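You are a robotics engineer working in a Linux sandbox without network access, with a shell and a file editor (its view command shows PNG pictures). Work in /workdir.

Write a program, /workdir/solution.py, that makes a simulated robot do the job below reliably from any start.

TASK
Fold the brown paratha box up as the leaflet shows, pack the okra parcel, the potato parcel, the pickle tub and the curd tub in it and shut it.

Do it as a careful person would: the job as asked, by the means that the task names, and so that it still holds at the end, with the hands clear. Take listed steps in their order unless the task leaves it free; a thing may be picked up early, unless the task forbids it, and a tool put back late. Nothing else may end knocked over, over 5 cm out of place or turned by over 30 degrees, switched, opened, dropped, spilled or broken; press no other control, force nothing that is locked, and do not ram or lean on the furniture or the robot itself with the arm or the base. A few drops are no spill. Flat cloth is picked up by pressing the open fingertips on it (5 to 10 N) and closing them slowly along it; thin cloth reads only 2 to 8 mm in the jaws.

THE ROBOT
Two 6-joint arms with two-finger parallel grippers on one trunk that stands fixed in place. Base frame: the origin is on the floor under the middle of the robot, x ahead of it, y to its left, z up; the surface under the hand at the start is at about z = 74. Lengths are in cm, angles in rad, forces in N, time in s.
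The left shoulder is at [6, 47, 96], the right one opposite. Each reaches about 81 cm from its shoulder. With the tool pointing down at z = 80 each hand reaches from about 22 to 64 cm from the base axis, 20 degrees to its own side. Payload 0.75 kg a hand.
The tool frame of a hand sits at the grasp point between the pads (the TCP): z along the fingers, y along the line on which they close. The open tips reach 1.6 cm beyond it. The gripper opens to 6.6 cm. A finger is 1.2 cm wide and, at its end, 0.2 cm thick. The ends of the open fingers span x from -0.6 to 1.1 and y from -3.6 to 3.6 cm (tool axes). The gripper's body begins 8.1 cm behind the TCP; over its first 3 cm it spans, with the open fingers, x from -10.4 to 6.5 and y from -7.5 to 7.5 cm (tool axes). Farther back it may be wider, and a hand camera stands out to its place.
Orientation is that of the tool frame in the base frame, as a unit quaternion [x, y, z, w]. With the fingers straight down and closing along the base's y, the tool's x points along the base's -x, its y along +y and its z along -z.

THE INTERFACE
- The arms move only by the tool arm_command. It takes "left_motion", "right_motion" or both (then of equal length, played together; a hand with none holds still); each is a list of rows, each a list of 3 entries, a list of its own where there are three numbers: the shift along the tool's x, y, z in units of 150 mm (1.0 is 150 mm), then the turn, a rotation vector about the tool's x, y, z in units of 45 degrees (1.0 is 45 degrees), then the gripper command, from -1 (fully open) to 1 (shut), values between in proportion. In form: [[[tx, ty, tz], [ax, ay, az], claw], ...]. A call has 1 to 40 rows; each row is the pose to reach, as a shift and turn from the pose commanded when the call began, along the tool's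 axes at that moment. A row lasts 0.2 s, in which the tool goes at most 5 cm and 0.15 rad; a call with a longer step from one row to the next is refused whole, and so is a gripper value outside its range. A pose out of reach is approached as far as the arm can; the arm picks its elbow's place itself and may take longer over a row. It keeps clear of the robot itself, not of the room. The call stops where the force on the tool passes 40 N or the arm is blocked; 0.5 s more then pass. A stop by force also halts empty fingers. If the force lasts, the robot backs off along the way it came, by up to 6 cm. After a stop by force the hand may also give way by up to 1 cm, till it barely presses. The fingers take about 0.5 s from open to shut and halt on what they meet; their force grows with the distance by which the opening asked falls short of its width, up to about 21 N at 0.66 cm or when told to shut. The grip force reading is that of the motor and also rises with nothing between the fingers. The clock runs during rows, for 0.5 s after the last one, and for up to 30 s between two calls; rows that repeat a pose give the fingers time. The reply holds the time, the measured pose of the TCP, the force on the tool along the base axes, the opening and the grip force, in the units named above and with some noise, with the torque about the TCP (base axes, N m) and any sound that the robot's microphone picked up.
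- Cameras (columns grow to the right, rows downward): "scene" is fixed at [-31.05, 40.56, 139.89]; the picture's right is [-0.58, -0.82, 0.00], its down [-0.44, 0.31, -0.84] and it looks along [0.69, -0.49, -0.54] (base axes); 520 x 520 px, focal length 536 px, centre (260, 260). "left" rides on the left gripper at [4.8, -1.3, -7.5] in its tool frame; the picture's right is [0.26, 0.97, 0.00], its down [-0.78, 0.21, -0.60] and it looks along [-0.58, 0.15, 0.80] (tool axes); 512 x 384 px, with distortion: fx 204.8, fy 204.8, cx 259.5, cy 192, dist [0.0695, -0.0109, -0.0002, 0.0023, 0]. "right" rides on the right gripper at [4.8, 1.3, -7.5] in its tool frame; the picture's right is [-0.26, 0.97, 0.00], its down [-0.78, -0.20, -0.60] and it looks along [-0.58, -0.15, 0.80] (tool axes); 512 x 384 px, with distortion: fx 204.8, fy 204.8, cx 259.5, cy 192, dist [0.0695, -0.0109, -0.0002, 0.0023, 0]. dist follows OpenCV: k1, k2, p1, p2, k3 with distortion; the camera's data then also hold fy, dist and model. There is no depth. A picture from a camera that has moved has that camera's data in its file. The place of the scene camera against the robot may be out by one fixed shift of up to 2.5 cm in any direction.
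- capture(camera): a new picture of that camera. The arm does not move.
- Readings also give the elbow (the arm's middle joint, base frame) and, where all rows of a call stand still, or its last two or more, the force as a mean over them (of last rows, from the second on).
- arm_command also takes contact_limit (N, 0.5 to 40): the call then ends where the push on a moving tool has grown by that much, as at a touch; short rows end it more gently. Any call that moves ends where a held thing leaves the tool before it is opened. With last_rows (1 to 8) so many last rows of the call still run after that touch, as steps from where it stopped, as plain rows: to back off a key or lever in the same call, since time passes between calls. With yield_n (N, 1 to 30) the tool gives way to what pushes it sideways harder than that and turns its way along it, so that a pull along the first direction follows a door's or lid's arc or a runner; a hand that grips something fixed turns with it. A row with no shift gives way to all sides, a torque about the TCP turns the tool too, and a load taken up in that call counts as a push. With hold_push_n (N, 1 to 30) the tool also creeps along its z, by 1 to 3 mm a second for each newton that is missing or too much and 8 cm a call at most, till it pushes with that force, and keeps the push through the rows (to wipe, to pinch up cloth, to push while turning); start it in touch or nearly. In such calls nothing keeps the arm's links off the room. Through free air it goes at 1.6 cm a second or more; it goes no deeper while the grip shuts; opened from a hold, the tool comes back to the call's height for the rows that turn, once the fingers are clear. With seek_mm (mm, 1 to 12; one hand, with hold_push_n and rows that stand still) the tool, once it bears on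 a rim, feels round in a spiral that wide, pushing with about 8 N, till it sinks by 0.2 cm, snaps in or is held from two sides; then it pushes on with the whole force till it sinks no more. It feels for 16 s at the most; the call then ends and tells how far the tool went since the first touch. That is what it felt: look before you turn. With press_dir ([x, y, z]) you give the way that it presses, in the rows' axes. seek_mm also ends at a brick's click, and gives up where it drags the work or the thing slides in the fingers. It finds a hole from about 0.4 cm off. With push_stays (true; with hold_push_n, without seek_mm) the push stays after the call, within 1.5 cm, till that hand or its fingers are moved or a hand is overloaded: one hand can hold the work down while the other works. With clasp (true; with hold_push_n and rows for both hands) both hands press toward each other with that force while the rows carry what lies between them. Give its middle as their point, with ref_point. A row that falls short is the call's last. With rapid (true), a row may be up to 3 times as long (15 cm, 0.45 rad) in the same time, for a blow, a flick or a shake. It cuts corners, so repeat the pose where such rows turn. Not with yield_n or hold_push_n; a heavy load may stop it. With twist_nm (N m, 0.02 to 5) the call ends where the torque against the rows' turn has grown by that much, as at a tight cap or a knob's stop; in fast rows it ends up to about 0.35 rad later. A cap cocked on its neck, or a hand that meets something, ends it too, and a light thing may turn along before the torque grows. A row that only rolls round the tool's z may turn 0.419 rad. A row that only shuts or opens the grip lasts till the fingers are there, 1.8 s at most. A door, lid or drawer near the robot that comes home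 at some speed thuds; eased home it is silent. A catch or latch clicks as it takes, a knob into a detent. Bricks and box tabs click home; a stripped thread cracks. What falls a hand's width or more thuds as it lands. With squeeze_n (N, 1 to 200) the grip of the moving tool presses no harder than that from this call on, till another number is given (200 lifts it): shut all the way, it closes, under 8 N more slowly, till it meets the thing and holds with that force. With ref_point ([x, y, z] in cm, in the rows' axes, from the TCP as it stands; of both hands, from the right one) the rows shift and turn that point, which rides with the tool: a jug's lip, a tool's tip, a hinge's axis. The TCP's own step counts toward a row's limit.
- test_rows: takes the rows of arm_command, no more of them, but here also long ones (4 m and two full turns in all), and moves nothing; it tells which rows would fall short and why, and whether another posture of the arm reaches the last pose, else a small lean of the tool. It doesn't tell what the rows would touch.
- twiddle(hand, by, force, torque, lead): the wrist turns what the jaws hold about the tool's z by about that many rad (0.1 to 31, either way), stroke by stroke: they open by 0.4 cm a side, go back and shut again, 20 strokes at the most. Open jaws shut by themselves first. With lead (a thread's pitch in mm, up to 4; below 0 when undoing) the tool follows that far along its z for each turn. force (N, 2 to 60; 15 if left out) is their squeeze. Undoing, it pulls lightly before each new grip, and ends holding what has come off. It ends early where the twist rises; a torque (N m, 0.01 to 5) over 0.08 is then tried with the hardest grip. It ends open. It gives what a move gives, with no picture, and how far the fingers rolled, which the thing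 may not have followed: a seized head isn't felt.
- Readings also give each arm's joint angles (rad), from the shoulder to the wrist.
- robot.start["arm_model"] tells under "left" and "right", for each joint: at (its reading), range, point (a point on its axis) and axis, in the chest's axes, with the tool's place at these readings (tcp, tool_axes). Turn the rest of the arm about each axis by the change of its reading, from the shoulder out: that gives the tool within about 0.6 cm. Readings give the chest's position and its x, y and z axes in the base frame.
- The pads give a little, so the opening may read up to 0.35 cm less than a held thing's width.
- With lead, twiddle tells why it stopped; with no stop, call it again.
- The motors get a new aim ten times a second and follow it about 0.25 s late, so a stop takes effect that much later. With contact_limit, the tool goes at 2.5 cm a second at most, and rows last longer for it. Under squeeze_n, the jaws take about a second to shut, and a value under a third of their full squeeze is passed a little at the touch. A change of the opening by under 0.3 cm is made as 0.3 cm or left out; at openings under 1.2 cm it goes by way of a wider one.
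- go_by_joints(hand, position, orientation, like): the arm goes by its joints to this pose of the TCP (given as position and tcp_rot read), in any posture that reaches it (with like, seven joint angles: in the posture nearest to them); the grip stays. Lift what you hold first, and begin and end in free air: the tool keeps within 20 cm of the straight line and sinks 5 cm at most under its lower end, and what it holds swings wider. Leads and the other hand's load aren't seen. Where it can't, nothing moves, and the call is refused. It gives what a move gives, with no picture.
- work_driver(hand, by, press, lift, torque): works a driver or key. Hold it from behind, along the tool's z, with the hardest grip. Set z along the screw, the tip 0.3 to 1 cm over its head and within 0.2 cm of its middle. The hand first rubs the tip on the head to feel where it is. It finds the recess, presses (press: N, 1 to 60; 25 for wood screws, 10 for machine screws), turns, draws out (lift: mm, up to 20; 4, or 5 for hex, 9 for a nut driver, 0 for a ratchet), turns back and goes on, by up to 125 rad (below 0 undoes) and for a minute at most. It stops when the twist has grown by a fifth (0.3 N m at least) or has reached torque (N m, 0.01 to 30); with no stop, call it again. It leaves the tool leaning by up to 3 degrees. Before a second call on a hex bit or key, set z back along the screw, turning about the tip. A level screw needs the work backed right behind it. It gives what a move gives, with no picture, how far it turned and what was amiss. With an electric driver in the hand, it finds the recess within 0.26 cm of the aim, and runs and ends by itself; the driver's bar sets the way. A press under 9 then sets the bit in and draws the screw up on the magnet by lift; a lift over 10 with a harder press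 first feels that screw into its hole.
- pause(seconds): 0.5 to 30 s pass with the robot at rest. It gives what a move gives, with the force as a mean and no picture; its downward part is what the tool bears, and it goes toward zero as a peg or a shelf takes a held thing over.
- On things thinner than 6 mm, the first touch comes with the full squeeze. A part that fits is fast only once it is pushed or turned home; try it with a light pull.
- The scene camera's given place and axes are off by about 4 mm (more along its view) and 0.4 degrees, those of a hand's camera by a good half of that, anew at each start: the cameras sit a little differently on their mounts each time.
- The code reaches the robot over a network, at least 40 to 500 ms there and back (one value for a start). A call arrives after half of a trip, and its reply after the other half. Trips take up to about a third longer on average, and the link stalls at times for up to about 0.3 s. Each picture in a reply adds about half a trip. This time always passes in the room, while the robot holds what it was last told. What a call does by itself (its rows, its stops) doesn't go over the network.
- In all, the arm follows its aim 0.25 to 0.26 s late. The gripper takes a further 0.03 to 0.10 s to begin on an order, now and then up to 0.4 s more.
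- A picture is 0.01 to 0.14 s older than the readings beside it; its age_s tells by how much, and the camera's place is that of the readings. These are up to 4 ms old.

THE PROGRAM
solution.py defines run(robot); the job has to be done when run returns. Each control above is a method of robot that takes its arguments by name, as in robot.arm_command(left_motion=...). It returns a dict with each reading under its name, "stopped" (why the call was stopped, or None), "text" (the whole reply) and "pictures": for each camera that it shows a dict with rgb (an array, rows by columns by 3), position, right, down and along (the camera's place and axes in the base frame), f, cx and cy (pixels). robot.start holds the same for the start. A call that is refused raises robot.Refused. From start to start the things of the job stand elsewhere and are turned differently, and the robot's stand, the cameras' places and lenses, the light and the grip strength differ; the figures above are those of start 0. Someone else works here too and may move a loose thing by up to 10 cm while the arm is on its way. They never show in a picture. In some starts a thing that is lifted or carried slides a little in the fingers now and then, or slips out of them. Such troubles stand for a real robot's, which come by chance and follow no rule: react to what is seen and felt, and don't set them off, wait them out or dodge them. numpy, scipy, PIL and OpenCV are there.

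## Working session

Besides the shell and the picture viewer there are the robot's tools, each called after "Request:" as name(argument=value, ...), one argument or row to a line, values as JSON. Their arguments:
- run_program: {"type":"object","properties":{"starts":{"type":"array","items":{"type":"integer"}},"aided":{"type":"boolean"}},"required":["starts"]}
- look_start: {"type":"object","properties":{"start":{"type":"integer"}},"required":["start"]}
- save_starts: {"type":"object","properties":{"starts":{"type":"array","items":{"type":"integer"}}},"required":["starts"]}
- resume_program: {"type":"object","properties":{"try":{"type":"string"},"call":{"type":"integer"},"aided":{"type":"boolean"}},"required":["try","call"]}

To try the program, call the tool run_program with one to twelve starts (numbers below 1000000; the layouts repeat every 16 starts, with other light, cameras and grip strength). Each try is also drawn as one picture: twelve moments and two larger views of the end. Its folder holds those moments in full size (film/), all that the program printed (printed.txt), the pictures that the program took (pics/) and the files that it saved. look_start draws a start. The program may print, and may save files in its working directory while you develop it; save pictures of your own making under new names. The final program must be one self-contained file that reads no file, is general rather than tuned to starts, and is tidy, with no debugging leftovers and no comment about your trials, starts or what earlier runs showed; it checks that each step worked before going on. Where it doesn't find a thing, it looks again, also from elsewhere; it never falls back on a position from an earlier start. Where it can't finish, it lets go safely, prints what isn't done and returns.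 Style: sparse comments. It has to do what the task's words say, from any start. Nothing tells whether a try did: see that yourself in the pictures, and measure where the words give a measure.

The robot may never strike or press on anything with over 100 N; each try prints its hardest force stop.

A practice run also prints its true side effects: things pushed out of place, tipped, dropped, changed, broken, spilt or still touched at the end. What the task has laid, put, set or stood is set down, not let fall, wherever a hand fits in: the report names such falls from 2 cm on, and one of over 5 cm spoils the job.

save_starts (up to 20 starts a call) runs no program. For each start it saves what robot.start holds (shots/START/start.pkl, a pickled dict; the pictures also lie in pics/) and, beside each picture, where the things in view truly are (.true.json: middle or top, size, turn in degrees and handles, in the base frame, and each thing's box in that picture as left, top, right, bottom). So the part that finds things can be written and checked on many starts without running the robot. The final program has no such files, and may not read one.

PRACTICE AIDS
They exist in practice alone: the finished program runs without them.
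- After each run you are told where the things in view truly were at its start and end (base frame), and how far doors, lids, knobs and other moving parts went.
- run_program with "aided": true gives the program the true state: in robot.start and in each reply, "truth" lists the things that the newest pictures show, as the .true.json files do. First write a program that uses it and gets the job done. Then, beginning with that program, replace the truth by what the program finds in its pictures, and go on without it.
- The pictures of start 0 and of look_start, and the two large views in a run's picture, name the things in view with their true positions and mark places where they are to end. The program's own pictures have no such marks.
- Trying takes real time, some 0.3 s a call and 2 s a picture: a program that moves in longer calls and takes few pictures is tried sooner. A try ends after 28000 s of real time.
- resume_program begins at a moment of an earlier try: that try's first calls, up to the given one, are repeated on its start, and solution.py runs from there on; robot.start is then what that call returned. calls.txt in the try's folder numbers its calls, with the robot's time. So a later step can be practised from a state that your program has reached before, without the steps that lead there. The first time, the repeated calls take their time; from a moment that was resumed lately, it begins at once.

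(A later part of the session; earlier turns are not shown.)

```bash
cd /workdir/src; cat works.py
```

```text
def flap_edge(width, angle):
    """The outer lower edge of a raised flap: how far out from its crease and how high."""
    a = math.radians(angle)
    return vec(width * math.cos(a) + 0.1 * math.sin(a), width * math.sin(a) - 0.1 * math.cos(a) + 0.1)


class Fold(Work):
    """Overbends a flap in strokes: one fingertip holds the card down, the other finger moves the flap."""

    LEAN, FIRST, tries = 48, (6, 0.012), 20

    def __init__(self, shop, name, middle, out, side, width, peak, enough, spots):
        self.name, self.middle, self.out, self.side = name, middle, out, side
        self.width, self.peak, self.enough, self.spots = width, peak, enough, spots
        self.title, self.unsure, self.shapes = "fold the " + name, {name: (0, 111)}, [{name: 20}, {name: 90}]
        self.options = list(itertools.product((0, 10, -10, 20, -20), spots))
        self.reached = self.began = self.strokes = 0
        super().__init__(shop)

    def cost(self, option):
        return super().cost(option) + 0.15 * self.spots.index(option[1])

    def crease(self, card, skew, spot):
        return Crease(card, np.add(self.middle, spot * np.abs(self.out[::-1])), self.out, self.side, skew)

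    def poses(self, card, *option):
        k = self.crease(card, *option)
        poses = [k.pose(0, 1, 14, 0, FULL_GAP), k.pose(1, flap_edge(self.width, self.rest())[0] + 0.3, 0.2, 0, FULL_GAP)]
        poses += [k.pose(-1, -inside, 0.2, lean, gap) for inside, lean, gap in ((1, 14, 6), (3, 24, 6), (1, 36, 5), (3, 48, 5), (4, 48, 1))]
        return [(self.hand, p, R) for p, R, _ in poses]

    def rest(self):
        return max(self.card[self.name], 0)

    def load(self):
        """How far what the flap carries stands out beyond its edge, and how high."""
        return 0.0, 0.0

    def done(self):
        overbent = self.reached > self.peak - 9 or self.began > self.enough
        return overbent and self.rest() > self.enough - 7 * (self.strokes > 1)

    def setback(self):
        return 0.3 * (self.rest() < self.began + 5)

    def do(self, *option):
        rig, hand = self.rig, self.hand
        k, self.began = self.crease(self.card, *option), self.rest()
        rest = self.began if self.began > 6 else 0
        inside, depth = self.take(k, rest)
        self.reached = self.bend(k, rest, inside, depth) if rest or rig.squeeze(hand) > 2.5 else 0
        self.strokes += self.reached > self.peak - 9
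        self.card[self.name] = max(rest, 0.61 * (self.reached - 16))
        if self.reached > 130:
            self.shop.touched({name: (-84, 0) for name, panel in Card.PANELS.items() if panel[0] == self.name})
        self.release(k, self.shop.aside(self, option)[1:])

    def release(self, k, away):
        """Lets the flap spring back; the inner fingertip holds the box meanwhile, unless the flap lies on it."""
        rig, hand = self.rig, self.hand
        along, fingers, gap = self.tip(k, -1)[0], rig.pose(hand)[1][:, 2], rig.gap(hand)
        lean = math.degrees(math.atan2(fingers @ k.out, -fingers[2]))
        if gap > 1.6:
            self.bear(k, [k.pose(-1, along, 0.17, lean, wider) for wider in np.arange(FULL_GAP, min(gap, 6.5), -0.4)[::-1]], -18 * UP)
            ways = [k.pose(-1, along - 0.2, 1.5, lean, FULL_GAP)]
        else:
            ways = [k.pose(-1, along, 0.9, lean, gap, rig.opening[hand])] * 2
            ways += [k.pose(-1, along, 0.9, lean, wider) for wider in np.arange(FULL_GAP, gap + 0.6, -0.8)[::-1]]
            ways += [k.pose(-1, along, 1.0, max(0, min(lean, self.rest() - 80)), FULL_GAP)]
        self.move(*ways, k.pose(-1, along + 0.3, 8 + 0.6 * self.load()[1], 0, FULL_GAP), away)

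    def take(self, k, rest):
        """Sets the fingers astride the flap; tells how far inside the one stands and how deep the other has the edge."""
        rig, hand = self.rig, self.hand
        (out, depth), (overhang, rim) = flap_edge(self.width, rest), self.load()
        end = flap_edge(self.width, self.peak)
        gap = min(FULL_GAP, out + max(3.2, 0.5 - end[0] - end[1] * math.tan(math.radians(self.LEAN))))
        far, flat, self.trim = max(out, 0.1) + overhang, depth + rim < 0.9, np.zeros(3)
        lean = -2.2 if flat else 0
        self.go(*(k.pose(1, far + 0.9, height, 1.6 * lean, gap) for height in (depth + rim + 2.5, 0.8)), squeeze_n=200)
        if flat:
            self.bear(k, [k.pose(1, far + 0.8, 0, 1.6 * lean, gap)] * 3 + [k.pose(1, far - 0.7, 0, 1.6 * lean, gap)], -6 * UP, step=0.3)
        else:
            self.go(k.pose(1, far - 0.2, min(0.6, depth + rim - 0.5), 0, gap), step=0.45)
        k.point = k.point + min(self.tip(k, 1)[0] - far - 0.05, 0.2) * k.out
        inside = rig.gap(hand) - far
        for force in (6, 12):
            self.bear(k, [k.pose(-1, -inside, 0.17, lean, rig.gap(hand), gap)] * 2, -force * UP)
        lowest = self.tip(k, 1)[1]
        while flat and lean < 1.5 and self.tip(k, 1)[1] < lowest + self.FIRST[1]:
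            lowest, lean = min(lowest, self.tip(k, 1)[1]), lean + 0.25
            self.bear(k, [k.pose(-1, -inside, 0.17, lean, rig.gap(hand), gap)], -16 * UP)
        if depth < 1.5:
            self.bear(k, [k.pose(-1, -inside, 0.17, lean, inside + out, inside + out - 0.6)] * 3, -18 * UP, squeeze_n=self.FIRST[0])
            k.point = k.point + (self.tip(k, 1)[0] - out + 0.05) * k.out
        if self.tip(k, -1)[1] > 0.9:
            raise Balked
        return -self.tip(k, -1)[0], depth - self.tip(k, 1)[1]

    def bend(self, k, rest, inside, depth):
        """Leans the hand inwards and closes it as the flap goes over, till it slips or jams; tells the angle reached."""
        rig, gentle = self.rig, inside < 2.15
        steps = []
        for angle in np.arange(rest + 3, min(self.peak, 40 + 24 * inside if gentle else 180) + 1, 3.0) if rest else (3, 9, 16, 25, 34, 43, 51):
            reach = flap_edge(self.width, angle) + (inside, -0.17)
            span, slope = np.linalg.norm(reach), math.degrees(math.atan2(reach[1], reach[0]))
            lean = max(slope - math.degrees(math.asin(min(1, depth / span))), angle - 80, 0)
            if lean > self.LEAN and angle - self.LEAN < 42:
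                break
            lean = min(lean, self.LEAN)
            gap = span * math.cos(math.radians(slope - lean))
            if angle > 90 + lean:
                gap = (inside * math.sin(math.radians(angle)) + 0.17) / math.sin(math.radians(angle - lean))
            steps.append((angle, k.pose(-1, -inside, 0.17, lean, gap, max(0.01, gap - (0.8 if gentle else 0.35)))))
        if not rest:
            self.bear(k, [way for _, way in steps], -26 * UP - 4 * k.out, step=2, turn=0.14, squeeze_n=self.FIRST[0] + 1, carrying=True)
            return 51 if rig.squeeze(self.hand) > 1 else 20
        reached, least = rest, np.inf
        for group in np.array_split(np.arange(len(steps)), len(steps) // 4 or 1):
            angles, ways = zip(*(steps[i] for i in group)) if len(group) else ([rest], [])
            if not self.bear(k, ways, -26 * UP - 4 * k.out, 0.5, squeeze_n=12 if gentle else 200):
                break
            lag = (rig.pose(self.hand)[0] - rig.goal(self.hand)[0]) @ k.out
            if angles[-1] < 105 and lag > least + 0.45:
                break
            reached, least = angles[-1], min(least, lag)
        return reached


class FrontWall(Fold):
    """Raises the front wall, with its inner wall already bent, far enough for a finger to get under it."""

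    def __init__(self, shop):
        super().__init__(shop, "front wall", (0, 9.95), (0, 1), -1, 5.72, 68, 22, (-2, 0, 2))
        self.unsure = {"front wall": (0, 60), "left side": (62, 100), "right side": (62, 100)}
        self.shapes = [{}]

    def load(self):
        return max(0, 5.1 * math.cos(math.radians(self.rest() + self.card["wall top"] + self.card["inner wall"] + 2))), 5.1

    def done(self):
        return self.rest() > self.enough


class Ear(Work):
    """Turns an ear in: one fingertip stands inside the corner, the other sweeps round it."""

    ANCHOR, PEAK, BEHIND = vec(-2.3, -2.6), 135, [(3.7, 0.1), (2.9, 1.5), (1.6, 2.7)]
    options = [(0, 1), (0, -1)]

    def __init__(self, shop, sx, sy):
        self.signs, side = vec(sx, sy), "left" if sx > 0 else "right"
        self.name = "%s %s ear" % (side, "front" if sy > 0 else "back")
        self.title, self.unsure = "turn in the " + self.name, {self.name: (-84, 111), side + " side": (62, 100)}
        super().__init__(shop)

    def cost(self, option):
        return super().cost(option) + 0.5 * (option[1] < 0)

    def pose(self, card, way, finger, height):
        span = np.subtract(finger, self.ANCHOR)
        k = Crease(card, self.signs * (self.ANCHOR + (9.6, 9.7)), self.signs * unit(span), -way * self.signs[1])
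        return k, k.pose(-1, 0, height, 4, min(FULL_GAP, np.linalg.norm(span)))

    def sweep(self, angle):
        clear = 0.85 - 0.75 * min(1, angle / 110)
        return max(3.0, self.ANCHOR @ polar(angle + 90)) * polar(angle + 90) + clear * polar(angle)

    def poses(self, card, _, way):
        stations = [(self.BEHIND[0], 14), (self.BEHIND[0], 0.2)] + [(self.sweep(angle), 0.2) for angle in (0, 70, self.PEAK)]
        return [(self.hand, *self.pose(card, way, *station)[1][:2]) for station in stations]

    def done(self):
        return self.card[self.name] > 55

    def check(self, option):
        self.shop.hover(self, option)
        return self.done() or super().check(option)

    def do(self, _, way):
        def pose(finger, height):
            return self.pose(self.card, way, finger, height)

        self.go(*(pose(self.BEHIND[0], height)[1] for height in (7, 1.0)), squeeze_n=200)
        k, down = pose(self.BEHIND[0], 0.17)
        self.trim = np.zeros(3)
        for force in (4, 14):
            self.bear(k, [down] * 2, -force * UP)
        if self.tip(k, -1)[1] > 0.9:
            raise Balked
        steps = [pose(finger, 0.17) for finger in self.BEHIND[1:] + [self.sweep(angle) for angle in range(0, self.PEAK + 1, 15)]]
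        for i in range(0, len(steps), 2):
            self.bear(steps[i][0], [step[1] for step in steps[i:i + 2]], -18 * UP, 0.5)
        self.card[self.name] = 72
        opened = [(self.sweep(self.PEAK), 0.8)] * 2 + [(self.ANCHOR + gap * polar(120), 0.8) for gap in (1.2, 2.2)]
        self.move(*(pose(*station)[1] for station in opened + [((-2.6, 3.6), 1), ((-2.6, 3.6), 8)]), step=1.5)


class Roll(Work):
    """The right hand holds the floor down; the left raises the front wall, rolls the inner wall over and pinches
    both together. Then the right presses on their top till the tabs click."""

    hand, title = "left", "roll the front wall over and latch it"
    options = list(itertools.product((-25, -15, -33), (12, 0, 22)))
    unsure = {"front wall": (15, 65), "left side": (62, 100), "right side": (62, 100)}
    LOCKS = ["front wall", "wall top", "inner wall", "left side", "right side", "left front ear", "right front ear"]

    def cost(self, option):
        return self.handicap[option] + abs(option[0] + 25) / 12 + abs(option[1] - 12) / 25

    @staticmethod
    def creases(card, skew, hold_skew):
        return Crease(card, (-1.5, 9.95), (0, 1), -1, skew), Crease(card, (1.5, -7.5), (1, 0), -1, hold_skew), Crease(card, (7, 9.6), (1, 0), -1)

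    @staticmethod
    def under(angle, clear=0.0):
        """The place of a fingertip whose finger bears the front wall at this angle."""
        steep = max(angle, 55)
        along, height = 5.72 * polar(angle) - 1.4 * polar(steep) + (0.1 + clear) * polar(steep - 90)
        return vec(along, max(height + 0.1, 0.55))

    @staticmethod
    def rolling(k, angle):
        """One finger behind the front wall, the other tip on the inner wall as it points down by this angle."""
        s = np.clip(angle / 60, 0, 1)
        inner = vec(0.3 - 0.75 * s, 5.75 - 0.45 * s) - 4 * polar(angle) + 0.1 * polar(angle + 90)
        lean, along = math.radians(np.interp(angle, (-15, 40, 70, 90), (33, 22, 10, 4))), 0.4 - 0.3 * s
        return k.between(vec(along, inner[1] - (along - inner[0]) * math.tan(lean)), inner, 0.2)

    @staticmethod
    def pinching(k):
        return k.pose(1, 0.1, 1.0, -1, 0.65, 0)

    def poses(self, card, *option):
        k, hold, top = self.creases(card, *option)
        left = [k.pose(1, *self.under(angle, 0.7), lean, FULL_GAP) for angle, lean in ((25, -35), (86, -43))]
        left += [self.rolling(k, angle) for angle in (-15, 40, 90)] + [self.pinching(k)]
        right = [hold.pose(0, 0, height, 0, 3) for height in (15, 0.2)] + [top.pose(0, 0, height, -30, 0) for height in (9, 5.5)]
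        return [("right", p, R) for p, R, _ in right] + [("left", p, R) for p, R, _ in left]

    def done(self):
        return bool(self.card.locked)

    def follow(self, ways, trimmed, **options):
        """Moves on by a little; what the hand falls short of along some directions is added to the next move."""
        self.move(*[(p + self.trim, R, gap) for p, R, gap in ways], step=0.5, **options)
        lack = ways[-1][0] - self.rig.pose(self.hand)[0]
        self.trim = self.trim + 0.6 * sum(np.clip(lack @ direction, -0.5, 0.5) * direction for direction in trimmed)
        if lack[2] < -2.0:
            raise Balked

    def do(self, *option):
        rig, card, shop = self.rig, self.card, self.shop
        _, hold, _ = self.creases(card, *option)
        self.go(hold.pose(0, 0, 8, 0, 3), hold.pose(0, 0, 1, 0, 3), hand="right")
        for force in (5, 20):
            self.move(*[hold.pose(0, 0, 0.2, 0, 3)] * 2, hand="right", push=-force * UP, at=hold.offset(0, 3))
        shop.fly("left", *shop.vantage("left", card.at(0, 8), card.at(-5, 23, 21)))
        if shop.track("left") < 0.5:
            raise Balked
        k, _, top = self.creases(card, *option)
        first = self.under(card["front wall"], 0.7)
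        shop.fly("left", *k.pose(1, *(first + 7 * polar(55)), -35, FULL_GAP))
        self.go(k.pose(1, *first, -35, FULL_GAP), step=2, squeeze_n=200)
        self.trim, rig.clicks = np.zeros(3), 0
        for angles in np.array_split(np.linspace(card["front wall"], 75, 9), 3) + [(80,), (83,), (85,), (86,)]:
            self.follow([k.pose(1, *self.under(angle), np.interp(angle, (60, 83), (-35, -43)), FULL_GAP) for angle in angles], (k.out, UP))
        card["front wall"] = 48
        self.follow([k.pose(1, *self.under(86), -42, 5.6)] * 2, (k.out, UP))
        for angles in np.split(np.arange(-15, 91, 5), (1, 2, 3, 4, 5, 7, 9, 12, 15, 18, 21)):
            self.follow([self.rolling(k, angle) for angle in angles], (k.out,), push=-3 * UP)
        card["wall top"] = 28
        self.move(*[self.pinching(k)] * 3, squeeze_n=7)
        if self.latch(k, top):
            card.locked = self.LOCKS
            for name in self.LOCKS:
                card[name] = 90
        rig.grip("left", 3 if card.locked else FULL_GAP)
        self.move(k.pose(0, -0.2, 11, -10, rig.opening["left"]))

    def latch(self, k, top):
        """Presses on the top of the wall, whose place the pinching hand gives; tells if both tabs clicked."""
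        rig = self.rig
        p, R = rig.goal("right")
        self.move((p + 9 * UP, R), hand="right")
        middle = top.point + (self.tip(k, 0)[0] + 0.23) * k.out
        for aside in (0, -0.5, 0.5):
            top.point = middle + aside * k.out
            self.go(top.pose(0, 0, 9, -30, 0), top.pose(0, 0, 6.5, -30, 0), hand="right", within=0.08)
            for force in (3, 12, 20, 27, 33, 38, 44, 50, 50):
                rig.move("right", *[top.pose(0, 0, 5.5, -30, 0)] * 2, push=-force * UP)
                if rig.clicks > 1 or self.tip(top, 0, "right")[1] < 4.9:
                    break
            self.move(top.pose(0, 0, 9, -30, 0), hand="right")
            if rig.clicks > 1:
                return True
        return False


class Held(Work):
    """A step for which the left hand stands astride the front wall and presses on the floor of the box."""

    @staticmethod
    def holding(card, skew, height):
        k = Crease(card, (-2.5, 9.72), (0, 1), -1, skew)
        return k, k.pose(-1, -1.1, height, 5, 2.6)

    def cost(self, option):
        return self.handicap[option] + abs(option[0] + 20) / 25

    def poses(self, card, skew, *option):
        look = Crease(card, (-5, -14), (0, -1), 1).pose(0, 0, 17, 0, 0)
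        return ([("right", p, R) for p, R, _ in [look] + self.reaching(card, *option)]
                + [("left", *self.holding(card, skew, height)[1][:2]) for height in (11, 0.2)])

    def do(self, skew, *option):
        rig, shop = self.rig, self.shop
        k, down = self.holding(self.card, skew, 0.17)
        above, entry, low = (self.holding(self.card, skew, height)[1] for height in (11, 6.5, 1))
        shop.fly("left", *above)
        self.go(entry, hand="left")
        self.go(low, hand="left", step=2)
        for force in (5, 20):
            self.move(down, down, hand="left", push=-force * UP, at=k.offset(-1, 2.6))
        if self.tip(k, -1, "left")[1] > 0.9 or shop.track("right") < 0.5:
            raise Balked
        self.work(*option)
        self.move(low, above, hand="left")


class BackEars(Held):
    """Overbends the back ears, so that they rest out of the back wall's way."""

    title = "set the back ears square"
    options = list(itertools.product((-25, -12, -35), (-12, 0, 12), (25, 12, 0)))
    unsure = {"left back ear": (50, 111), "right back ear": (50, 111)}

    def cost(self, option):
        return super().cost(option) + abs(option[1] + 12) / 60 + abs(option[2] - 25) / 60

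    @staticmethod
    def pushing(card, sign, skew, angle, height=3.7, clear=0.0):
        normal = polar(-angle)
        x, y = 3.2 * polar(-angle - 90) + normal * (0.1 + clear + vec(0.6, 0.45))
        return Crease(card, (sign * (9.6 + x), y - 9.7), (0, -1), 1, skew).pose(0, 0, height, 0, 0)

    def reaching(self, card, *skews):
        return [self.pushing(card, sign, skew, angle) for sign, skew in zip((1, -1), skews) for angle in (70, 166)]

    def done(self):
        return min(self.card[name] for name in self.unsure) > 81

    def work(self, *skews):
        for sign, skew, name in zip((1, -1), skews, self.unsure):
            first = min(self.card[name], 70)
            self.go(*(self.pushing(self.card, sign, skew, first, height, 1) for height in (9, 3.7)))
            self.move(*(self.pushing(self.card, sign, skew, angle) for angle in (80, 95, 110, 125, 140, 155, 166)), step=0.6)
            self.card[name] = 90
            self.move(*(self.pushing(self.card, sign, skew, *way) for way in ((130,), (90,), (80, 3.7, 0.5), (80, 9, 0.5))), step=1.5)


class BackWall(Held):
    """Takes the lid by its flap and swings it over the box, which creases the back wall."""

    title, tries = "raise the back wall", 2
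    options = list(itertools.product((-25, -12, -35), (0, 12, -12)))
    shapes = [{"back wall": 10}, {"back wall": 90}]
    unsure = {"back wall": (0, 60), "lid": (-30, 30), "lid flap": (40, 100)}

    def cost(self, option):
        return super().cost(option) + abs(option[1]) / 25

    @staticmethod
    def swung(card, skew, angle, gap=0, up=0.0, pull=-0.15):
        flap = (24.5 + pull) * polar(angle) + (2.4 + up) * polar(min(angle + 63, 135))
        return Crease(card, (0, -9.95), (0, -1), 1, skew).pose(0, *flap, min(angle - 27, 45), gap)

    def reaching(self, card, skew):
        return [self.swung(card, skew, angle) for angle in range(0, 104, 17)]

    def done(self):
        return lid_end(self.card)[1] > 2.2

    def work(self, skew):
        card = self.card
        first = math.degrees(math.atan2(*lid_end(card)[::-1]))
        self.shop.fly("right", *self.swung(card, skew, first, 3, 9, 0))
        self.go(self.swung(card, skew, first, 3, 0, 0), step=2)
        self.rig.grip("right", 0, squeeze_n=200)
        self.move(*(self.swung(card, skew, angle) for angle in np.linspace(first, 103, 21)))
        self.move(*(self.swung(card, skew, angle) for angle in range(95, 29, -5)))
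        self.rig.grip("right", 3)
        card["back wall"], card["lid"] = 20, -2
        self.move(self.swung(card, skew, 30, 3, 6))


def on_lid(wall, lid, distance, off=0.0):
    """A place on the lid's outside, as seen along the back wall's lower crease."""
    return 5.28 * polar(wall) + distance * polar(wall + lid) + off * polar(wall + lid - 90) + (0, 0.1)


def lid_end(card):
    return on_lid(card["back wall"], card["lid"], 19.22)
```

```bash
cd /workdir/src; cat shop.py
```

```text
class Balked(Exception):
    """A hand was stopped on its way."""


class Crease:
    """Hand poses at a crease of the box; `out` points along the flat flap. One fingertip is inside, one outside."""

    def __init__(self, card, point, out, side, skew=0):
        self.point, self.out, self.side, self.skew = card.at(*point), card.towards(*out), side, skew

    def offset(self, finger, gap):
        return vec(0.4 - np.clip(self.skew / 20, -0.5, 0.5), -finger * self.side * gap / 2, 1.55)

    def pose(self, finger, along, height, lean, gap, ask=None):
        """The inner (-1) or outer (1) fingertip, or their middle (0), at this place."""
        upright = axes(-UP, -self.side * self.out) @ rot_y(math.radians(self.skew))
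        R = rot(np.cross(self.out, UP) * math.radians(lean)) @ upright
        return self.point + along * self.out + height * UP - R @ self.offset(finger, gap), R, gap if ask is None else ask

    def between(self, outer, inner, less=0.0):
        span = np.subtract(outer, inner)
        gap = np.linalg.norm(span)
        return self.pose(1, *outer, math.degrees(math.atan2(span[1], span[0])), gap, max(0.01, gap - less))


class Work:
    """A step on the box, with the hand poses and box shapes that it needs. The first pose is the one to look from."""

    hand, side, tries = "right", 1, 4
    options, shapes, unsure = [(0,)], [{}], {}

    def __init__(self, shop):
        self.shop, self.rig, self.card = shop, shop.rig, shop.card
        self.handicap = dict.fromkeys(self.options, 0.0)
        self.trim = np.zeros(3)

    def cost(self, option):
        return self.handicap[option] + abs(option[0]) / 25

    def liking(self, places):
        return 0.0

    def setback(self):
        return 0.3

    def check(self, option):
        self.shop.look_from(*self.shop.aside(self, option))
        self.shop.hover(self, option)
        return self.done()

    def go(self, *ways, hand=None, **options):
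        if not self.rig.go(hand or self.hand, *ways, **options):
            raise Balked

    def move(self, *ways, hand=None, **options):
        if not self.rig.move(hand or self.hand, *ways, **options):
            raise Balked

    def tip(self, k, finger, hand=None):
        p, R = self.rig.pose(hand or self.hand)
        d = p + R @ k.offset(finger, self.rig.gap(hand or self.hand)) - k.point
        return d @ k.out, d[2]

    def bear(self, k, ways, want, gain=0.0, step=1.0, turn=0.06, **options):
        """Follows waypoints while the inner fingertip presses; the push is trimmed towards the wanted force."""
        rig = self.rig
        done = rig.move(self.hand, *ways, step=step, turn=turn, push=want + self.trim, at=k.offset(-1, rig.gap(self.hand)), **options)
        if done:
            self.trim = self.trim + gain * np.clip(want + rig.force(self.hand), -8, 8)
        return done


class Drag(Work):
    """Slides the box by a raised side."""

    options = list(itertools.product((0, 15, -15), (0, 5, -5), (1, -1)))
    GRIP, PLACES = 1.5, np.mgrid[24:53:1.0, -44:-3:1.5, -0.7:0.71:0.07].reshape(3, -1).T

    def cost(self, option):
        skew, along, side = option
        if self.card["left side" if side > 0 else "right side"] < 55:
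            return np.inf
        return super().cost(option) + abs(along) / 10 + (side < 0) / 2

    def places(self):
        return self.PLACES

    @staticmethod
    def crease(card, skew, along, side):
        return Crease(card, (9.6 * side, along), (side, 0), side, skew)

    def poses(self, card, *option):
        k = self.crease(card, *option)
        return [("right", *k.pose(0, 0, height, 0, 0)[:2]) for height in (14, self.GRIP)]

    def along(self, places, option):
        return [self.poses(self.card.posed(place), *option)[1] for place in places]

    def do(self, place, *option):
        ways = [pose[1:] for pose in self.along(np.linspace(self.card.place, place, 5), option)]
        self.slide(self.crease(self.card, *option), ways)
        self.card.state[[0, 1, 5]] = place
        self.move((ways[-1][0] + 7 * UP, ways[-1][1]))

    def slide(self, k, ways):
        name = "left side" if k.side > 0 else "right side"
        middle = 2.6 * math.cos(math.radians(self.card[name]))
        self.shop.touched({name: (50, 100)})
        self.go(k.pose(0, middle, 7.5, 0, 5), k.pose(0, middle, self.GRIP, 0, 5), squeeze_n=200)
        self.move(k.pose(0, 0, self.GRIP, 0, 0.3, 0), step=0.4)
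        self.rig.grip(self.hand, 0)
        self.go(*ways[1:], step=2.0, turn=0.06)
        self.rig.grip(self.hand, 5)


class Shove(Drag):
    """Slides the box without turning it, with the fingertips pressed on its floor."""

    options, GRIP = list(itertools.product((0, 15, -15), (-7, -2))), 0.17

    def cost(self, option):
        return Work.cost(self, option) + (option[1] + 7) / 5 + 0.8

    def places(self):
        return np.unique(self.PLACES * (1, 1, 0), axis=0) + (0, 0, self.card.heading)

    @staticmethod
    def crease(card, skew, along):
        return Crease(card, (0, along), (1, 0), 1, skew)

    def slide(self, k, ways):
        self.shop.touched()
        self.go(k.pose(0, 0, 7.5, 0, 0.4), k.pose(0, 0, 1, 0, 0.4), within=0.3)
        self.move(*ways[:1] * 3, *ways[1:], step=1.0, push=-8 * UP)
        p, R = ways[-1]
        self.move((p + (p - self.rig.pose(self.hand)[0]) * (1, 1, 0), R), step=1.0, push=-8 * UP)
        self.move((self.rig.pose(self.hand)[0] + UP, R))


class Shop:
    """Brings the box to where a step can be done, looks at it, and has the step done until it shows."""

    def __init__(self, rig, eyes, room):
        self.rig, self.eyes, self.card, self.room = rig, eyes, eyes.card, room
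        self.unsure, self.views, self.seen_from = {}, [], None

    @property
    def over(self):
        """A height at which the hands pass over the box."""
        return max(self.card.rim()[:, 2].max() + 5.5, TABLE + 11)

    def reach(self, poses, places):
        """By about how many cm the hands can pass through these poses, shifted and turned by each of the places."""
        turn, shift = rot_z(places[:, 2]), places * (1, 1, 0)
        slack, spins = np.full(len(places), 2.0), {hand: np.zeros(len(places)) for hand in HANDS}
        for hand, p, R in poses:
            live, arm = slack > -2, self.rig.arms[hand]
            p, R = turn[live] @ p + shift[live], turn[live] @ R
            spin = arm.joints_for(p, R)[0][:, 5]
            wound, spins[hand][live] = np.abs(spin - spins[hand][live]) > math.pi, spin
            slack[live] = np.minimum(slack[live], np.where(wound, -5, self.room.hand_slack(arm, p, R)))
        return slack

    def slack(self, work, option, places):
        return self.reach(work.poses(self.card.posed(np.zeros(3)), *option), places)

    def room_for(self, shapes, places):
        rims = np.vstack([self.card.posed(np.zeros(3), shape).rim()[::2] for shape in shapes])
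        return self.room.box_slack(rims @ rot_z(places[:, 2]).swapaxes(1, 2) + (places * (1, 1, 0))[:, None])

    def rate(self, work, places):
        """The best option for each place, with its slack and its merit."""
        slack = np.array([self.slack(work, option, places) for option in work.options])
        merit = np.minimum(slack, 0.7 + 0.4 * (slack - 0.7)) + 3 * np.minimum(slack - 0.2, 0)
        merit -= np.array([work.cost(option) for option in work.options])[:, None]
        best, each = merit.argmax(0), np.arange(len(places))
        return best, slack[best, each], merit[best, each]

    @staticmethod
    def comfort(room):
        return 3 * np.minimum(room - 0.5, 0) + 0.4 * np.minimum(room, 4)

    def plan(self, work):
        """How and where to slide the box for a step; None if it is best left where it is."""
        here = self.card.place[None]
        (_, (slack,), (merit,)), room = self.rate(work, here), self.room_for(work.shapes, here)[0]
        merit += work.liking(here)
        if slack > 0 and room > 0.8 and merit > -1.2:
            return None
        for drag in Drag(self), Shove(self):
            start = np.array([self.slack(drag, option, here)[0] - 10 * np.isinf(drag.cost(option)) for option in drag.options])
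            if start.max() > -1:
                break
        else:
            return None
        drag.options = [option for option, slack in zip(drag.options, start) if slack >= min(start.max(), 0.3)]
        places = drag.places()
        rooms = self.room_for([{}] + work.shapes, places)
        places, rooms = places[rooms > -1], rooms[rooms > -1]
        _, _, merits = self.rate(work, places)
        holds, _, holding = self.rate(drag, places)
        merits += work.liking(places) + self.comfort(rooms) + np.minimum(holding, 0)
        merits -= np.linalg.norm((places - here) * (1, 1, 20), axis=1) / 40
        least = min(self.room_for([{}], here)[0], 0) - 0.3
        for k in np.argsort(-merits)[:1500]:
            if merits[k] < merit + self.comfort(room) + 0.4:
                break
            way, hold = np.linspace(here[0], places[k], 9), drag.options[holds[k]]
            if self.room_for([{}], way[1:]).min() > least:
                if self.reach(drag.along(way, hold), np.zeros((1, 3))) > min(start.max(), 0) - 0.3:
                    return drag, places[k], hold
        return None

    def vantage(self, hand, target, wish):
        """The pose nearest to a wished place from which a hand's camera faces the target."""
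        ps = wish + np.mgrid[-12:13:3, -12:13:3, 0:1].reshape(3, -1).T
        options = [(p, self.eyes.facing(p, target, roll), roll) for p in ps for roll in range(-90, 91, 30)]
        p, R, roll = (np.array(column) for column in zip(*options))
        slack = np.minimum(self.room.hand_slack(self.rig.arms[hand], p, R), 10 * (-0.55 - R[:, 2, 2]))
        best = (20 * np.minimum(slack - 1, 0) - np.linalg.norm(p - wish, axis=1) - np.abs(roll) / 20).argmax()
        return p[best], R[best]

    def fly(self, hand, p, R, gap=FULL_GAP):
        if not self.rig.fly(hand, p, R, gap, self.over):
            raise Balked

    def touched(self, hinges=()):
        self.unsure.update(hinges)
        self.views = []

    def track(self, hand):
        """Updates the box from a new picture and the last ones since it was touched; tells how well it fits."""
        card, was = self.card, self.card.state.copy()
        unsure = {name: span for name, span in self.unsure.items() if name not in card.locked}
        self.views = self.views[-2:] + [self.eyes.view(hand)]
        share = card.track(self.views, unsure)
        if share < 0.7 and len(self.views) > 1:
            card.state, self.views = was, self.views[-1:]
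            share = card.track(self.views, unsure)
        self.seen_from = self.rig.goal(hand)
        return share

    def watch(self, hand):
        """Updates the box from a hand's camera; looks from elsewhere if it is not plainly where it was thought to be."""
        card, was = self.card, self.card.state.copy()
        share = self.track(hand)
        if share < 0.7 or np.abs((card.state - was)[[0, 1, 5]] * (1, 1, 8)).max() > 3:
            sign = 1 if hand == "left" else -1
            for aside in ((-6, 10 * sign), (4, 14 * sign), (-8, 0), None):
                if aside is None:
                    raise Trouble("the box was lost from sight")
                if share < 0.55:
                    card.state = was.copy()
                wish = vec(*(card.centre[:2] + aside), max(self.over + 4, TABLE + 24))
                self.fly(hand, *self.vantage(hand, card.at(0, -3), wish))
                share = self.track(hand)
                if share >= 0.55:
                    break
        if len(self.views) > 1:
            self.unsure = {}

    @staticmethod
    def near(one, other):
        return np.linalg.norm(one[0] - other[0]) < 4 and np.linalg.norm(rotvec(one[1].T @ other[1])) < 0.35

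    def look_from(self, hand, p, R):
        """Looks at the box from about this pose, unless the hand has just done so; tells if it had."""
        self.rig.park(partner(hand), self.over)
        self.rig.pin(partner(hand))
        if not self.near((p, R), self.rig.goal(hand)):
            self.fly(hand, p, R)
        self.rig.pin(hand)
        if self.views and self.near(self.seen_from, self.rig.goal(hand)):
            return True
        self.watch(hand)
        return False

    def aside(self, work, option):
        """The pose from which a step is watched, swung to one side, where the angles of the flaps show better."""
        hand, p, R = work.poses(self.card, *option)[0]
        for angle in (36, -36, 26, -26, 16):
            turn = rot(R[:, 0] * math.radians(angle * work.side))
            pose = vec(*p[:2], TABLE) + turn[:, 2] / turn[2, 2] * (max(p[2], self.over + 1) - TABLE), turn @ R
            if self.room.hand_slack(self.rig.arms[hand], *pose) > 0.2:
                return (hand, *pose)
        return hand, p, R

    def hover(self, work, option):
        """Has the hand wait over its work, and look at the box from there."""
        for _ in range(3):
            if self.look_from(*work.poses(self.card, *option)[0]):
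                return
        self.fly(*work.poses(self.card, *option)[0])

    def approach(self, work):
        for attempt in range(4):
            plan = self.plan(work) if attempt < 3 else None
            if plan:
                drag, place, hold = plan
                self.hover(drag, hold)
                drag.do(place, *hold)
            option = work.options[self.rate(work, self.card.place[None])[0][0]]
            before = self.slack(work, option, self.card.place[None])[0]
            if before > -1.5:
                self.hover(work, option)
                if self.slack(work, option, self.card.place[None])[0] > min(before, 0.3) - 0.6:
                    return option
        raise Trouble("there is no place for the box at which the hands reach to " + work.title)

    def withdraw(self, wider=FULL_GAP):
        """Lets go and lifts both hands off the box."""
        self.touched()
        for hand in HANDS:
            p, R = self.rig.pose(hand)
            if p[2] < self.over - 1:
                p = p + 0.8 * UP
                self.rig.move(hand, (p, R), (p, R), *[(p, R, min(self.rig.gap(hand) + wider, FULL_GAP))] * 3)
                back = p - 4 * R[:, 2]
                self.rig.move(hand, (back, R), (vec(*back[:2], max(self.over, back[2])), R), step=2)

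    def carry_out(self, work):
        for _ in range(work.tries):
            try:
                option = self.approach(work)
                self.touched(work.unsure)
                work.do(*option)
                self.touched()
                if work.check(option):
                    return
                work.handicap[option] += work.setback()
            except Balked:
                self.withdraw()
        raise Trouble("could not " + work.title)
```

```bash
cd /workdir/src; cat rig.py kin.py room.py
```

```text
class Trouble(Exception):
    """A step of the job did not work."""


class Rig:
    """Moves the hands along paths given as true poses in the base frame."""

    LEVER = np.array([45.0, 45.0, 35.0, 15.0, 25.0, 8.0])

    def __init__(self, robot):
        self.robot = robot
        self.reading, self.clicks, self.adrift = robot.start, 0, set(HANDS)
        self.arms = {hand: Arm(hand, robot.start) for hand in HANDS}
        self.opening = {hand: self.gap(hand) for hand in HANDS}
        self.aim, self.target, self.lead, self.load, self.sag = {}, {}, {}, {}, {}
        for hand in HANDS:
            self.give_up(hand)
            p, R = self.aim[hand]
            if np.linalg.norm(rotvec(R.T @ DOWN)) < 0.05:
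                self.aim[hand] = p + 0.7 * UP, DOWN

    def give_up(self, hand):
        """The robot has dropped its aim and holds the hand where it is."""
        self.aim[hand], self.target[hand] = self.read_pose(hand), self.joints(hand)
        self.lead[hand] = -self.arms[hand].droop(self.target[hand])[0]
        self.load[hand], self.sag[hand] = np.zeros((2, 6))

    def joints(self, hand):
        return np.array(self.reading[hand + "_joint angles"])[Arm.USED]

    def read_pose(self, hand):
        return np.array(self.reading[hand + "_position"]), self.arms[hand].forward(self.joints(hand))[1]

    def pose(self, hand):
        return self.arms[hand].corrected(self.joints(hand), *self.read_pose(hand))

    def goal(self, hand):
        return self.arms[hand].true_pose(self.target[hand])

    def gap(self, hand):
        return self.reading[hand + "_finger_gap"]

    def squeeze(self, hand):
        return self.reading[hand + "_finger_force"]

    def force(self, hand):
        return np.array(self.reading[hand + "_ft_force"])

    def look(self, camera):
        picture = dict(self.robot.capture(camera=camera)["pictures"][camera])
        picture["camera"] = camera
        if camera in HANDS:
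            picture["joints"], picture["gap"] = self.joints(camera), self.gap(camera)
        return picture

    def last(self, hand, rows):
        return rows[-1] if rows else (self.target[hand], self.opening[hand], self.load[hand])

    def rows(self, hand, ways, step=3.5, turn=0.09, push=None, at=(0.4, 0, 1.55), after=()):
        """Joint angles, openings and loads, row by row, through (position, orientation[, opening]) waypoints."""
        arm, (q, gap, load), out = self.arms[hand], self.last(hand, after), list(after)
        p, R = arm.true_pose(q)
        for number, way in enumerate(ways):
            p1, R1 = np.asarray(way[0], float), way[1]
            gap1 = way[2] if len(way) > 2 else gap
            w = rotvec(R.T @ R1)
            n = max(1, math.ceil(max(np.linalg.norm(p1 - p) / step, np.linalg.norm(w) / turn) - 1e-6))
            for k in range(1, n + 1):
                q = arm.joints_for(p + (p1 - p) * k / n, R @ rot(w * k / n), q)[0]
                wanted = np.zeros(6) if push is None else arm.give(q, push, np.asarray(at, float))
                load = load + (wanted - load) / (1 if number else n - k + 1)
                out.append((q, gap + (gap1 - gap) * k / n, load))
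            p, R, gap = p1, R1, gap1
        return out

    def play(self, hand, rows, carrying=False, **options):
        """Sends rows, led a little to make up for the joints' friction; tells if they all ran."""
        arm, stuck = self.arms[hand], None
        while rows:
            (p0, R0), motion, passed = self.aim[hand], [], []
            p, R = p0, R0
            for number, (q, gap, load) in enumerate(rows):
                weight, friction = arm.droop(q)
                lead = np.clip(self.lead[hand] + 6 * (q - self.target[hand]), -friction, friction)
                p1, R1 = arm.forward(q + weight + load + lead + self.sag[hand])
                w = rotvec(R.T @ R1)
                n = 1 + int(max(np.linalg.norm(p1 - p) / 4.9, np.linalg.norm(w) / 0.145))
                if len(motion) + n > 40:
                    break
                claw = 1.0 if gap <= 0 else float(np.clip((3.3 - gap) / 3.39, -1, 1))
                for s in np.arange(1, n + 1) / n:
                    motion.append([(R0.T @ (p + s * (p1 - p) - p0) / 15).tolist(),
                                   (rotvec(R0.T @ R @ rot(s * w)) * 4 / math.pi).tolist(), claw])
                    passed.append(number + 1)
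                p, R = self.aim[hand] = p1, R1
                self.target[hand], self.opening[hand], self.load[hand], self.lead[hand] = q, gap, load, lead
            self.reading = self.robot.arm_command(**{hand + "_motion": motion}, **options)
            self.clicks += "".join(re.findall(r"heard:.*", self.reading["text"])).count("click")
            stop = re.search(r"stopped in row (\d+)(.*held thing left)?", self.reading["text"])
            if stop or hand + " hand out of reach" in self.reading["text"]:
                self.adrift = set(HANDS)
            if stop and self.load[partner(hand)].any():
                self.aim[partner(hand)] = self.read_pose(partner(hand))
            if stop:
                rows = rows[passed[min(int(stop[1]), len(passed)) - 1] - 1:]
                self.opening[hand] = rows[0][1]
            if stop and stop[2] and not carrying:
                self.aim[hand] = self.read_pose(hand)
                rows, stuck = rows[len(rows) == stuck:], len(rows)
            elif self.reading["stopped"] or hand + " hand out of reach" in self.reading["text"]:
                self.give_up(hand)
                return False
            else:
                rows = rows[passed[-1]:]
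        return True

    def move(self, hand, *ways, step=3.5, turn=0.09, push=None, at=(0.4, 0, 1.55), **options):
        return self.play(hand, self.rows(hand, ways, step, turn, push, at), **options)

    def grip(self, hand, gap, **options):
        return self.play(hand, [(self.target[hand], gap, self.load[hand])] * 3, **options)

    def go(self, hand, *ways, within=0.15, **options):
        """A move through free air that works off what friction and sag leave between the hand and its target."""
        if not self.move(hand, *ways, **options):
            return False
        sag = self.sag[hand]
        for attempt in range(5):
            p, R = self.pose(hand)
            off = np.linalg.norm(p - ways[-1][0]) + 8 * np.linalg.norm(rotvec(R.T @ ways[-1][1]))
            if attempt == 4 and off > 0.9:
                self.sag[hand] = sag
            if attempt == 4 or off < 2 * within:
                break
            lack = self.target[hand] - self.joints(hand)
            lack = np.clip(lack, -0.03, 0.03) * (np.abs(lack) > 0.4 * within / self.LEVER)
            full = 0.85 * np.sign(lack) * self.arms[hand].droop(self.target[hand])[1]
            led = self.lead[hand] * full >= 0.8 * full ** 2
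            self.lead[hand] = np.where(led, self.lead[hand], full)
            self.sag[hand] = np.clip(self.sag[hand] + led * lack, -0.035, 0.035)
            if not self.play(hand, [(self.target[hand], self.opening[hand], self.load[hand])]):
                return False
        return True

    def joint_rows(self, hand, p, R, gap, after=()):
        """A way through free air by the joints, which keeps the wrist from winding up; never lower than its ends."""
        arm, q0, rows = self.arms[hand], self.last(hand, after)[0], list(after)
        q1 = arm.joints_for(np.asarray(p, float), R)[0]
        poses = [arm.forward(q0 + s * (q1 - q0)) for s in np.linspace(0, 1, 21)]
        n = math.ceil(20 * max(max(np.linalg.norm(b[0] - a[0]) / 4.2, np.linalg.norm(rotvec(a[1].T @ b[1])) / 0.12)
                               for a, b in zip(poses, poses[1:])) + 1e-6)
        low = min(poses[0][0][2], poses[-1][0][2])
        near = min(arm.off_trunk(*poses[0]), arm.off_trunk(*poses[-1]), 1)
        for k in range(1, n + 1):
            q = q0 + k / n * (q1 - q0)
            p, R = arm.forward(q)
            aside = np.maximum(vec(near - arm.off_trunk(p, R), 0, low - p[2]), 0)
            rows.append((arm.inverse(p + aside, R, q)[0], gap, np.zeros(6)))
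        return rows

    def fly(self, hand, p, R, gap=FULL_GAP, over=0.0, **options):
        """Rises to the height `over`, travels and comes down again."""
        p0, R0 = self.goal(hand)
        self.sag[hand] = 0.6 * self.sag[hand]
        rows = self.rows(hand, [(vec(*p0[:2], over), R0)] if p0[2] < over - 0.5 else [])
        rows = self.joint_rows(hand, vec(*p[:2], max(over, p[2])), R, gap, rows)
        arrived = self.play(hand, self.rows(hand, [(p, R)] if p[2] < over else [], after=rows), **options)
        if arrived and not options.get("carrying"):
            self.pin(hand)
        return arrived

    def pin(self, hand):
        """Rows count from the robot's own aim, which a stop shifts; this sets it outright."""
        if hand not in self.adrift or self.load[partner(hand)].any():
            return
        self.sag[hand] = np.zeros(6)
        q = self.target[hand] + self.arms[hand].droop(self.target[hand])[0] + self.lead[hand]
        p, R = self.arms[hand].forward(q)
        try:
            self.reading = self.robot.go_by_joints(hand=hand, position=p.tolist(), orientation=Rotation.from_matrix(R).as_quat().tolist(),
                                                   like=np.insert(q, 2, 0).tolist())
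        except self.robot.Refused:
            return
        self.aim[hand] = p, R
        self.adrift.remove(hand)

    def park(self, hand, over=0.0):
        place = vec(30, 38 if hand == "left" else -52, 102)
        return np.linalg.norm(self.goal(hand)[0] - place) < 2 or self.fly(hand, place, DOWN, over=over)
import collections
import copy
import itertools
import math
import re

import cv2
import numpy as np
from scipy.ndimage import distance_transform_edt, map_coordinates, maximum_filter
from scipy.optimize import least_squares
from scipy.spatial.transform import Rotation

cv2.setNumThreads(1)

HANDS = ("left", "right")
UP = np.array([0.0, 0.0, 1.0])
TABLE = 74.0
TRUNK = 17.4
FULL_GAP = 6.6


def partner(hand):
    return HANDS[hand == "left"]


def vec(*v):
    return np.array(v, float)


def unit(v):
    v = np.asarray(v, float)
    return v / np.linalg.norm(v)


def rot(v):
    return cv2.Rodrigues(np.asarray(v, float).reshape(3, 1))[0]


def rotvec(R):
    return Rotation.from_matrix(R).as_rotvec()


def rot_about(k, a):
    i, j = (k + 1) % 3, (k + 2) % 3
    R, c, s = np.zeros(np.shape(a) + (3, 3)), np.cos(a), np.sin(a)
    R[..., i, i], R[..., j, j], R[..., j, i], R[..., i, j], R[..., k, k] = c, c, s, -s, 1
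    return R


def rot_y(a):
    return rot_about(1, a)


def rot_z(a):
    return rot_about(2, a)


def polar(degrees):
    return vec(math.cos(math.radians(degrees)), math.sin(math.radians(degrees)))


def wrap(a):
    return (a + math.pi) % (2 * math.pi) - math.pi


def axes(z, y):
    """Tool orientation with the fingers along z, closing as nearly as possible along y."""
    z = unit(z)
    y = unit(np.asarray(y, float) - z * np.dot(y, z))
    return np.column_stack([np.cross(y, z), y, z])


DOWN = axes(-UP, (0, 1, 0))


class Arm:
    """Kinematics of one arm; `error` holds joint offsets, base turn and shift, camera turn and shift."""

    USED = [0, 1, 3, 4, 5, 6]
    STIFFNESS = np.array([7000.0, 24000.0, 20000.0, 12000.0, 16000.0, 3000.0])
    BODY = np.array([(x, y, z) for x, y in ((-10.4, 0), (6.5, 0), (2.5, 7.5), (2.5, -7.5), (-2.5, 7.5), (-2.5, -7.5))
                     for z in (-8.1, -12)])

    def __init__(self, hand, start):
        model = start["arm_model"][hand]
        points = np.array(model["point"])
        self.sign = -1.0 if hand == "left" else 1.0
        self.shoulder = points[1] + np.round(start["chest position"], 1)
        self.upper = np.linalg.norm(points[3] - points[1])
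        self.fore = np.linalg.norm(points[5] - points[3])
        self.hand = np.linalg.norm(np.array(model["tcp"]) - points[5])
        elbow = points[3] - points[1]
        heading = self.sign * model["at"][0]
        reach = elbow[0] * math.cos(heading) + elbow[1] * math.sin(heading)
        self.crank = math.atan2(reach, elbow[2]) - model["at"][1]
        self.range = np.array(model["range"])[self.USED]
        self.error = np.zeros(18)

    def forward(self, q):
        turn = rot_z(self.sign * q[0])
        elbow = self.shoulder + turn @ rot_y(q[1] + self.crank)[:, 2] * self.upper
        fore = turn @ rot_y(q[1] + q[2])
        R = fore @ rot_z(self.sign * q[3]) @ rot_y(q[4]) @ rot_z(self.sign * q[5])
        return elbow + fore[:, 2] * self.fore + R[:, 2] * self.hand, R

    def inverse(self, p, R, near=None):
        """Joint angles with the elbow up, and the reach that is left over."""
        d = p - R[..., 2] * self.hand - self.shoulder
        heading, slope = np.arctan2(d[..., 1], d[..., 0]), np.arctan2(np.hypot(d[..., 0], d[..., 1]), d[..., 2])
        spare = self.upper + self.fore - np.linalg.norm(d, axis=-1)
        far = self.upper + self.fore - np.maximum(spare, 0.15)
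        inner = [np.arccos(np.clip((a * a + far * far - b * b) / (2 * a * far), -1, 1))
                 for a, b in ((self.upper, self.fore), (self.fore, self.upper))]
        lift, fore = slope - inner[0] - self.crank, slope + inner[1]
        W = (rot_z(heading) @ rot_y(fore)).swapaxes(-1, -2) @ R
        roll, spin = np.arctan2(W[..., 1, 2], W[..., 0, 2]), np.arctan2(W[..., 2, 1], -W[..., 2, 0])
        bend = np.arccos(np.clip(W[..., 2, 2], -1, 1))
        q = np.stack([self.sign * heading, lift, fore - lift, self.sign * roll, bend, self.sign * spin], -1)
        if near is not None:
            flipped = np.r_[q[:3], q[3] + math.pi, -bend, q[5] + math.pi]
            q = min((near + wrap(o - near) for o in (q, flipped)), key=lambda o: np.abs(o - near).sum())
        return q, spare

    def give(self, q, force, at):
        """How far the soft joints must be driven past q to push with this force at a point of the tool."""
        p, R = self.forward(q)
        moved = [self.forward(q + d) for d in 1e-5 * np.eye(6)]
        return np.array([force @ (p1 - p + (R1 - R) @ at) for p1, R1 in moved]) / 1e-5 / self.STIFFNESS

    def droop(self, q):
        """How far the joints must be driven past q to bear the weight of the arm, and to overcome their friction."""
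        fore = rot_y(q[1] + q[2])
        hand = fore @ rot_z(self.sign * q[3]) @ rot_y(q[4]) * self.hand
        out = vec(self.upper * math.sin(q[1] + self.crank), self.fore * fore[0, 2], hand[0, 2])
        weight = vec(0, -out @ (0.24, 0.5, 0.15), -out @ (0, 0.18, 0.15), 0, 0.27 * hand[2, 0], 0)
        return weight / 1e3, vec(3.2, max(0.72 * abs(weight[1]) - 1.8, 5), 6.2, 2.8, 2.8, 2.3) / 1e3

    def true_pose(self, q, error=None):
        e = self.error if error is None else error
        p, R = self.forward(q + e[:6])
        base = rot(e[6:9])
        return self.shoulder + base @ (p - self.shoulder) + e[9:12], base @ R

    def joints_for(self, p, R, near=None):
        e = self.error
        base = rot(e[6:9])
        q, spare = self.inverse(self.shoulder + (p - e[9:12] - self.shoulder) @ base, base.T @ R,
                                None if near is None else near + e[:6])
        return q - e[:6], spare

    def off_trunk(self, p, R):
        return p[..., 0] + (R[..., 0, :] @ self.BODY.T).min(-1) - TRUNK - 0.8

    def slack(self, p, R):
        """By about how many cm a pose is clear of the limits of the arm; takes arrays of poses too."""
        q, spare = self.joints_for(p, R)
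        limits = 14 * np.minimum(q - self.range[:, 0], self.range[:, 1] - q).min(-1) - 0.2
        wrist = 12 * np.minimum(q[..., 4] - 0.3, 2.0 - np.abs(q[..., 3]))
        return np.minimum.reduce([spare - 0.3, limits, wrist, self.off_trunk(p, R)])

    def corrected(self, q, p, R, error=None):
        """The true place of a frame on the gripper that reads as (p, R) at joint angles q."""
        p0, R0 = self.forward(q)
        p1, R1 = self.true_pose(q, error)
        return p1 + R1 @ R0.T @ (p - p0), R1 @ R0.T @ R

    def camera(self, q, p, R, error=None):
        e = self.error if error is None else error
        p, R = self.corrected(q, p, R, e)
        return p + R @ e[15:18], R @ rot(e[12:15])


class Room:
    """A map of the table: its near edge, and how far each place is from what stands on it."""

    CELLS = np.mgrid[0:101, -100:61, TABLE:TABLE + 1].transpose(1, 2, 3, 0)[:, :, 0]
    HAND = np.vstack([Arm.BODY, [(0.4, 3.5, 1.6), (0.4, -3.5, 1.6), (0.4, 5, -3), (0.4, -5, -3)]])

    def __init__(self, views, card):
        seen, bare, brown = (sum(view.sample(getattr(view, kind), view.project(self.CELLS)) > 0.5 for view in views)
                             for kind in ("clear", "bare", "evidence"))
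        table = bare > 0.3 * seen
        under = card.hidden((self.CELLS - UP).reshape(-1, 3), card.at(0, 0, 1e4), card.state).reshape(seen.shape)
        free = table | ((cv2.dilate(np.uint8(under), np.ones((5, 5))) > 0) & (bare + brown > 0.5 * seen))
        self.edge = np.median(cv2.medianBlur(np.uint8(free), 3)[:, 30:130].argmax(0))
        free[:int(self.edge) + 3] = True
        free = cv2.morphologyEx(cv2.medianBlur(np.uint8(free), 3), cv2.MORPH_CLOSE, np.ones((3, 3)))
        free = cv2.morphologyEx(free, cv2.MORPH_OPEN, np.ones((5, 5))) > 0
        self.distance = np.where(free, distance_transform_edt(free) - 0.5, 0.5 - distance_transform_edt(~free))

    def clearance(self, points):
        """Takes things to rise from their outline no more steeply than the leaflet's stand."""
        level = map_coordinates(self.distance, [points[..., 0], points[..., 1] + 100], order=1, mode="nearest")
        return (level + 0.73 * (points[..., 2] - TABLE)).min(-1)

    def hand_slack(self, arm, p, R):
        points = p[..., None, :] + self.HAND @ R.swapaxes(-1, -2)
        backed = np.where(points[..., 2] < TABLE + 0.6, points[..., 0] - self.edge - 1, np.inf).min(-1)
        inboard = 77 - np.abs(p[..., 1] - arm.hand * R[..., 1, 2])
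        return np.minimum.reduce([arm.slack(p, R), self.clearance(points) - 0.5, backed, inboard])

    def box_slack(self, points):
        off_trunk = np.where(points[..., 2] > TABLE + 0.7, points[..., 0] - TRUNK - 1.2, np.inf).min(-1)
        return np.minimum.reduce([self.clearance(points) - 0.5, off_trunk, points[..., 0].mean(-1) - self.edge - 3.5])
```

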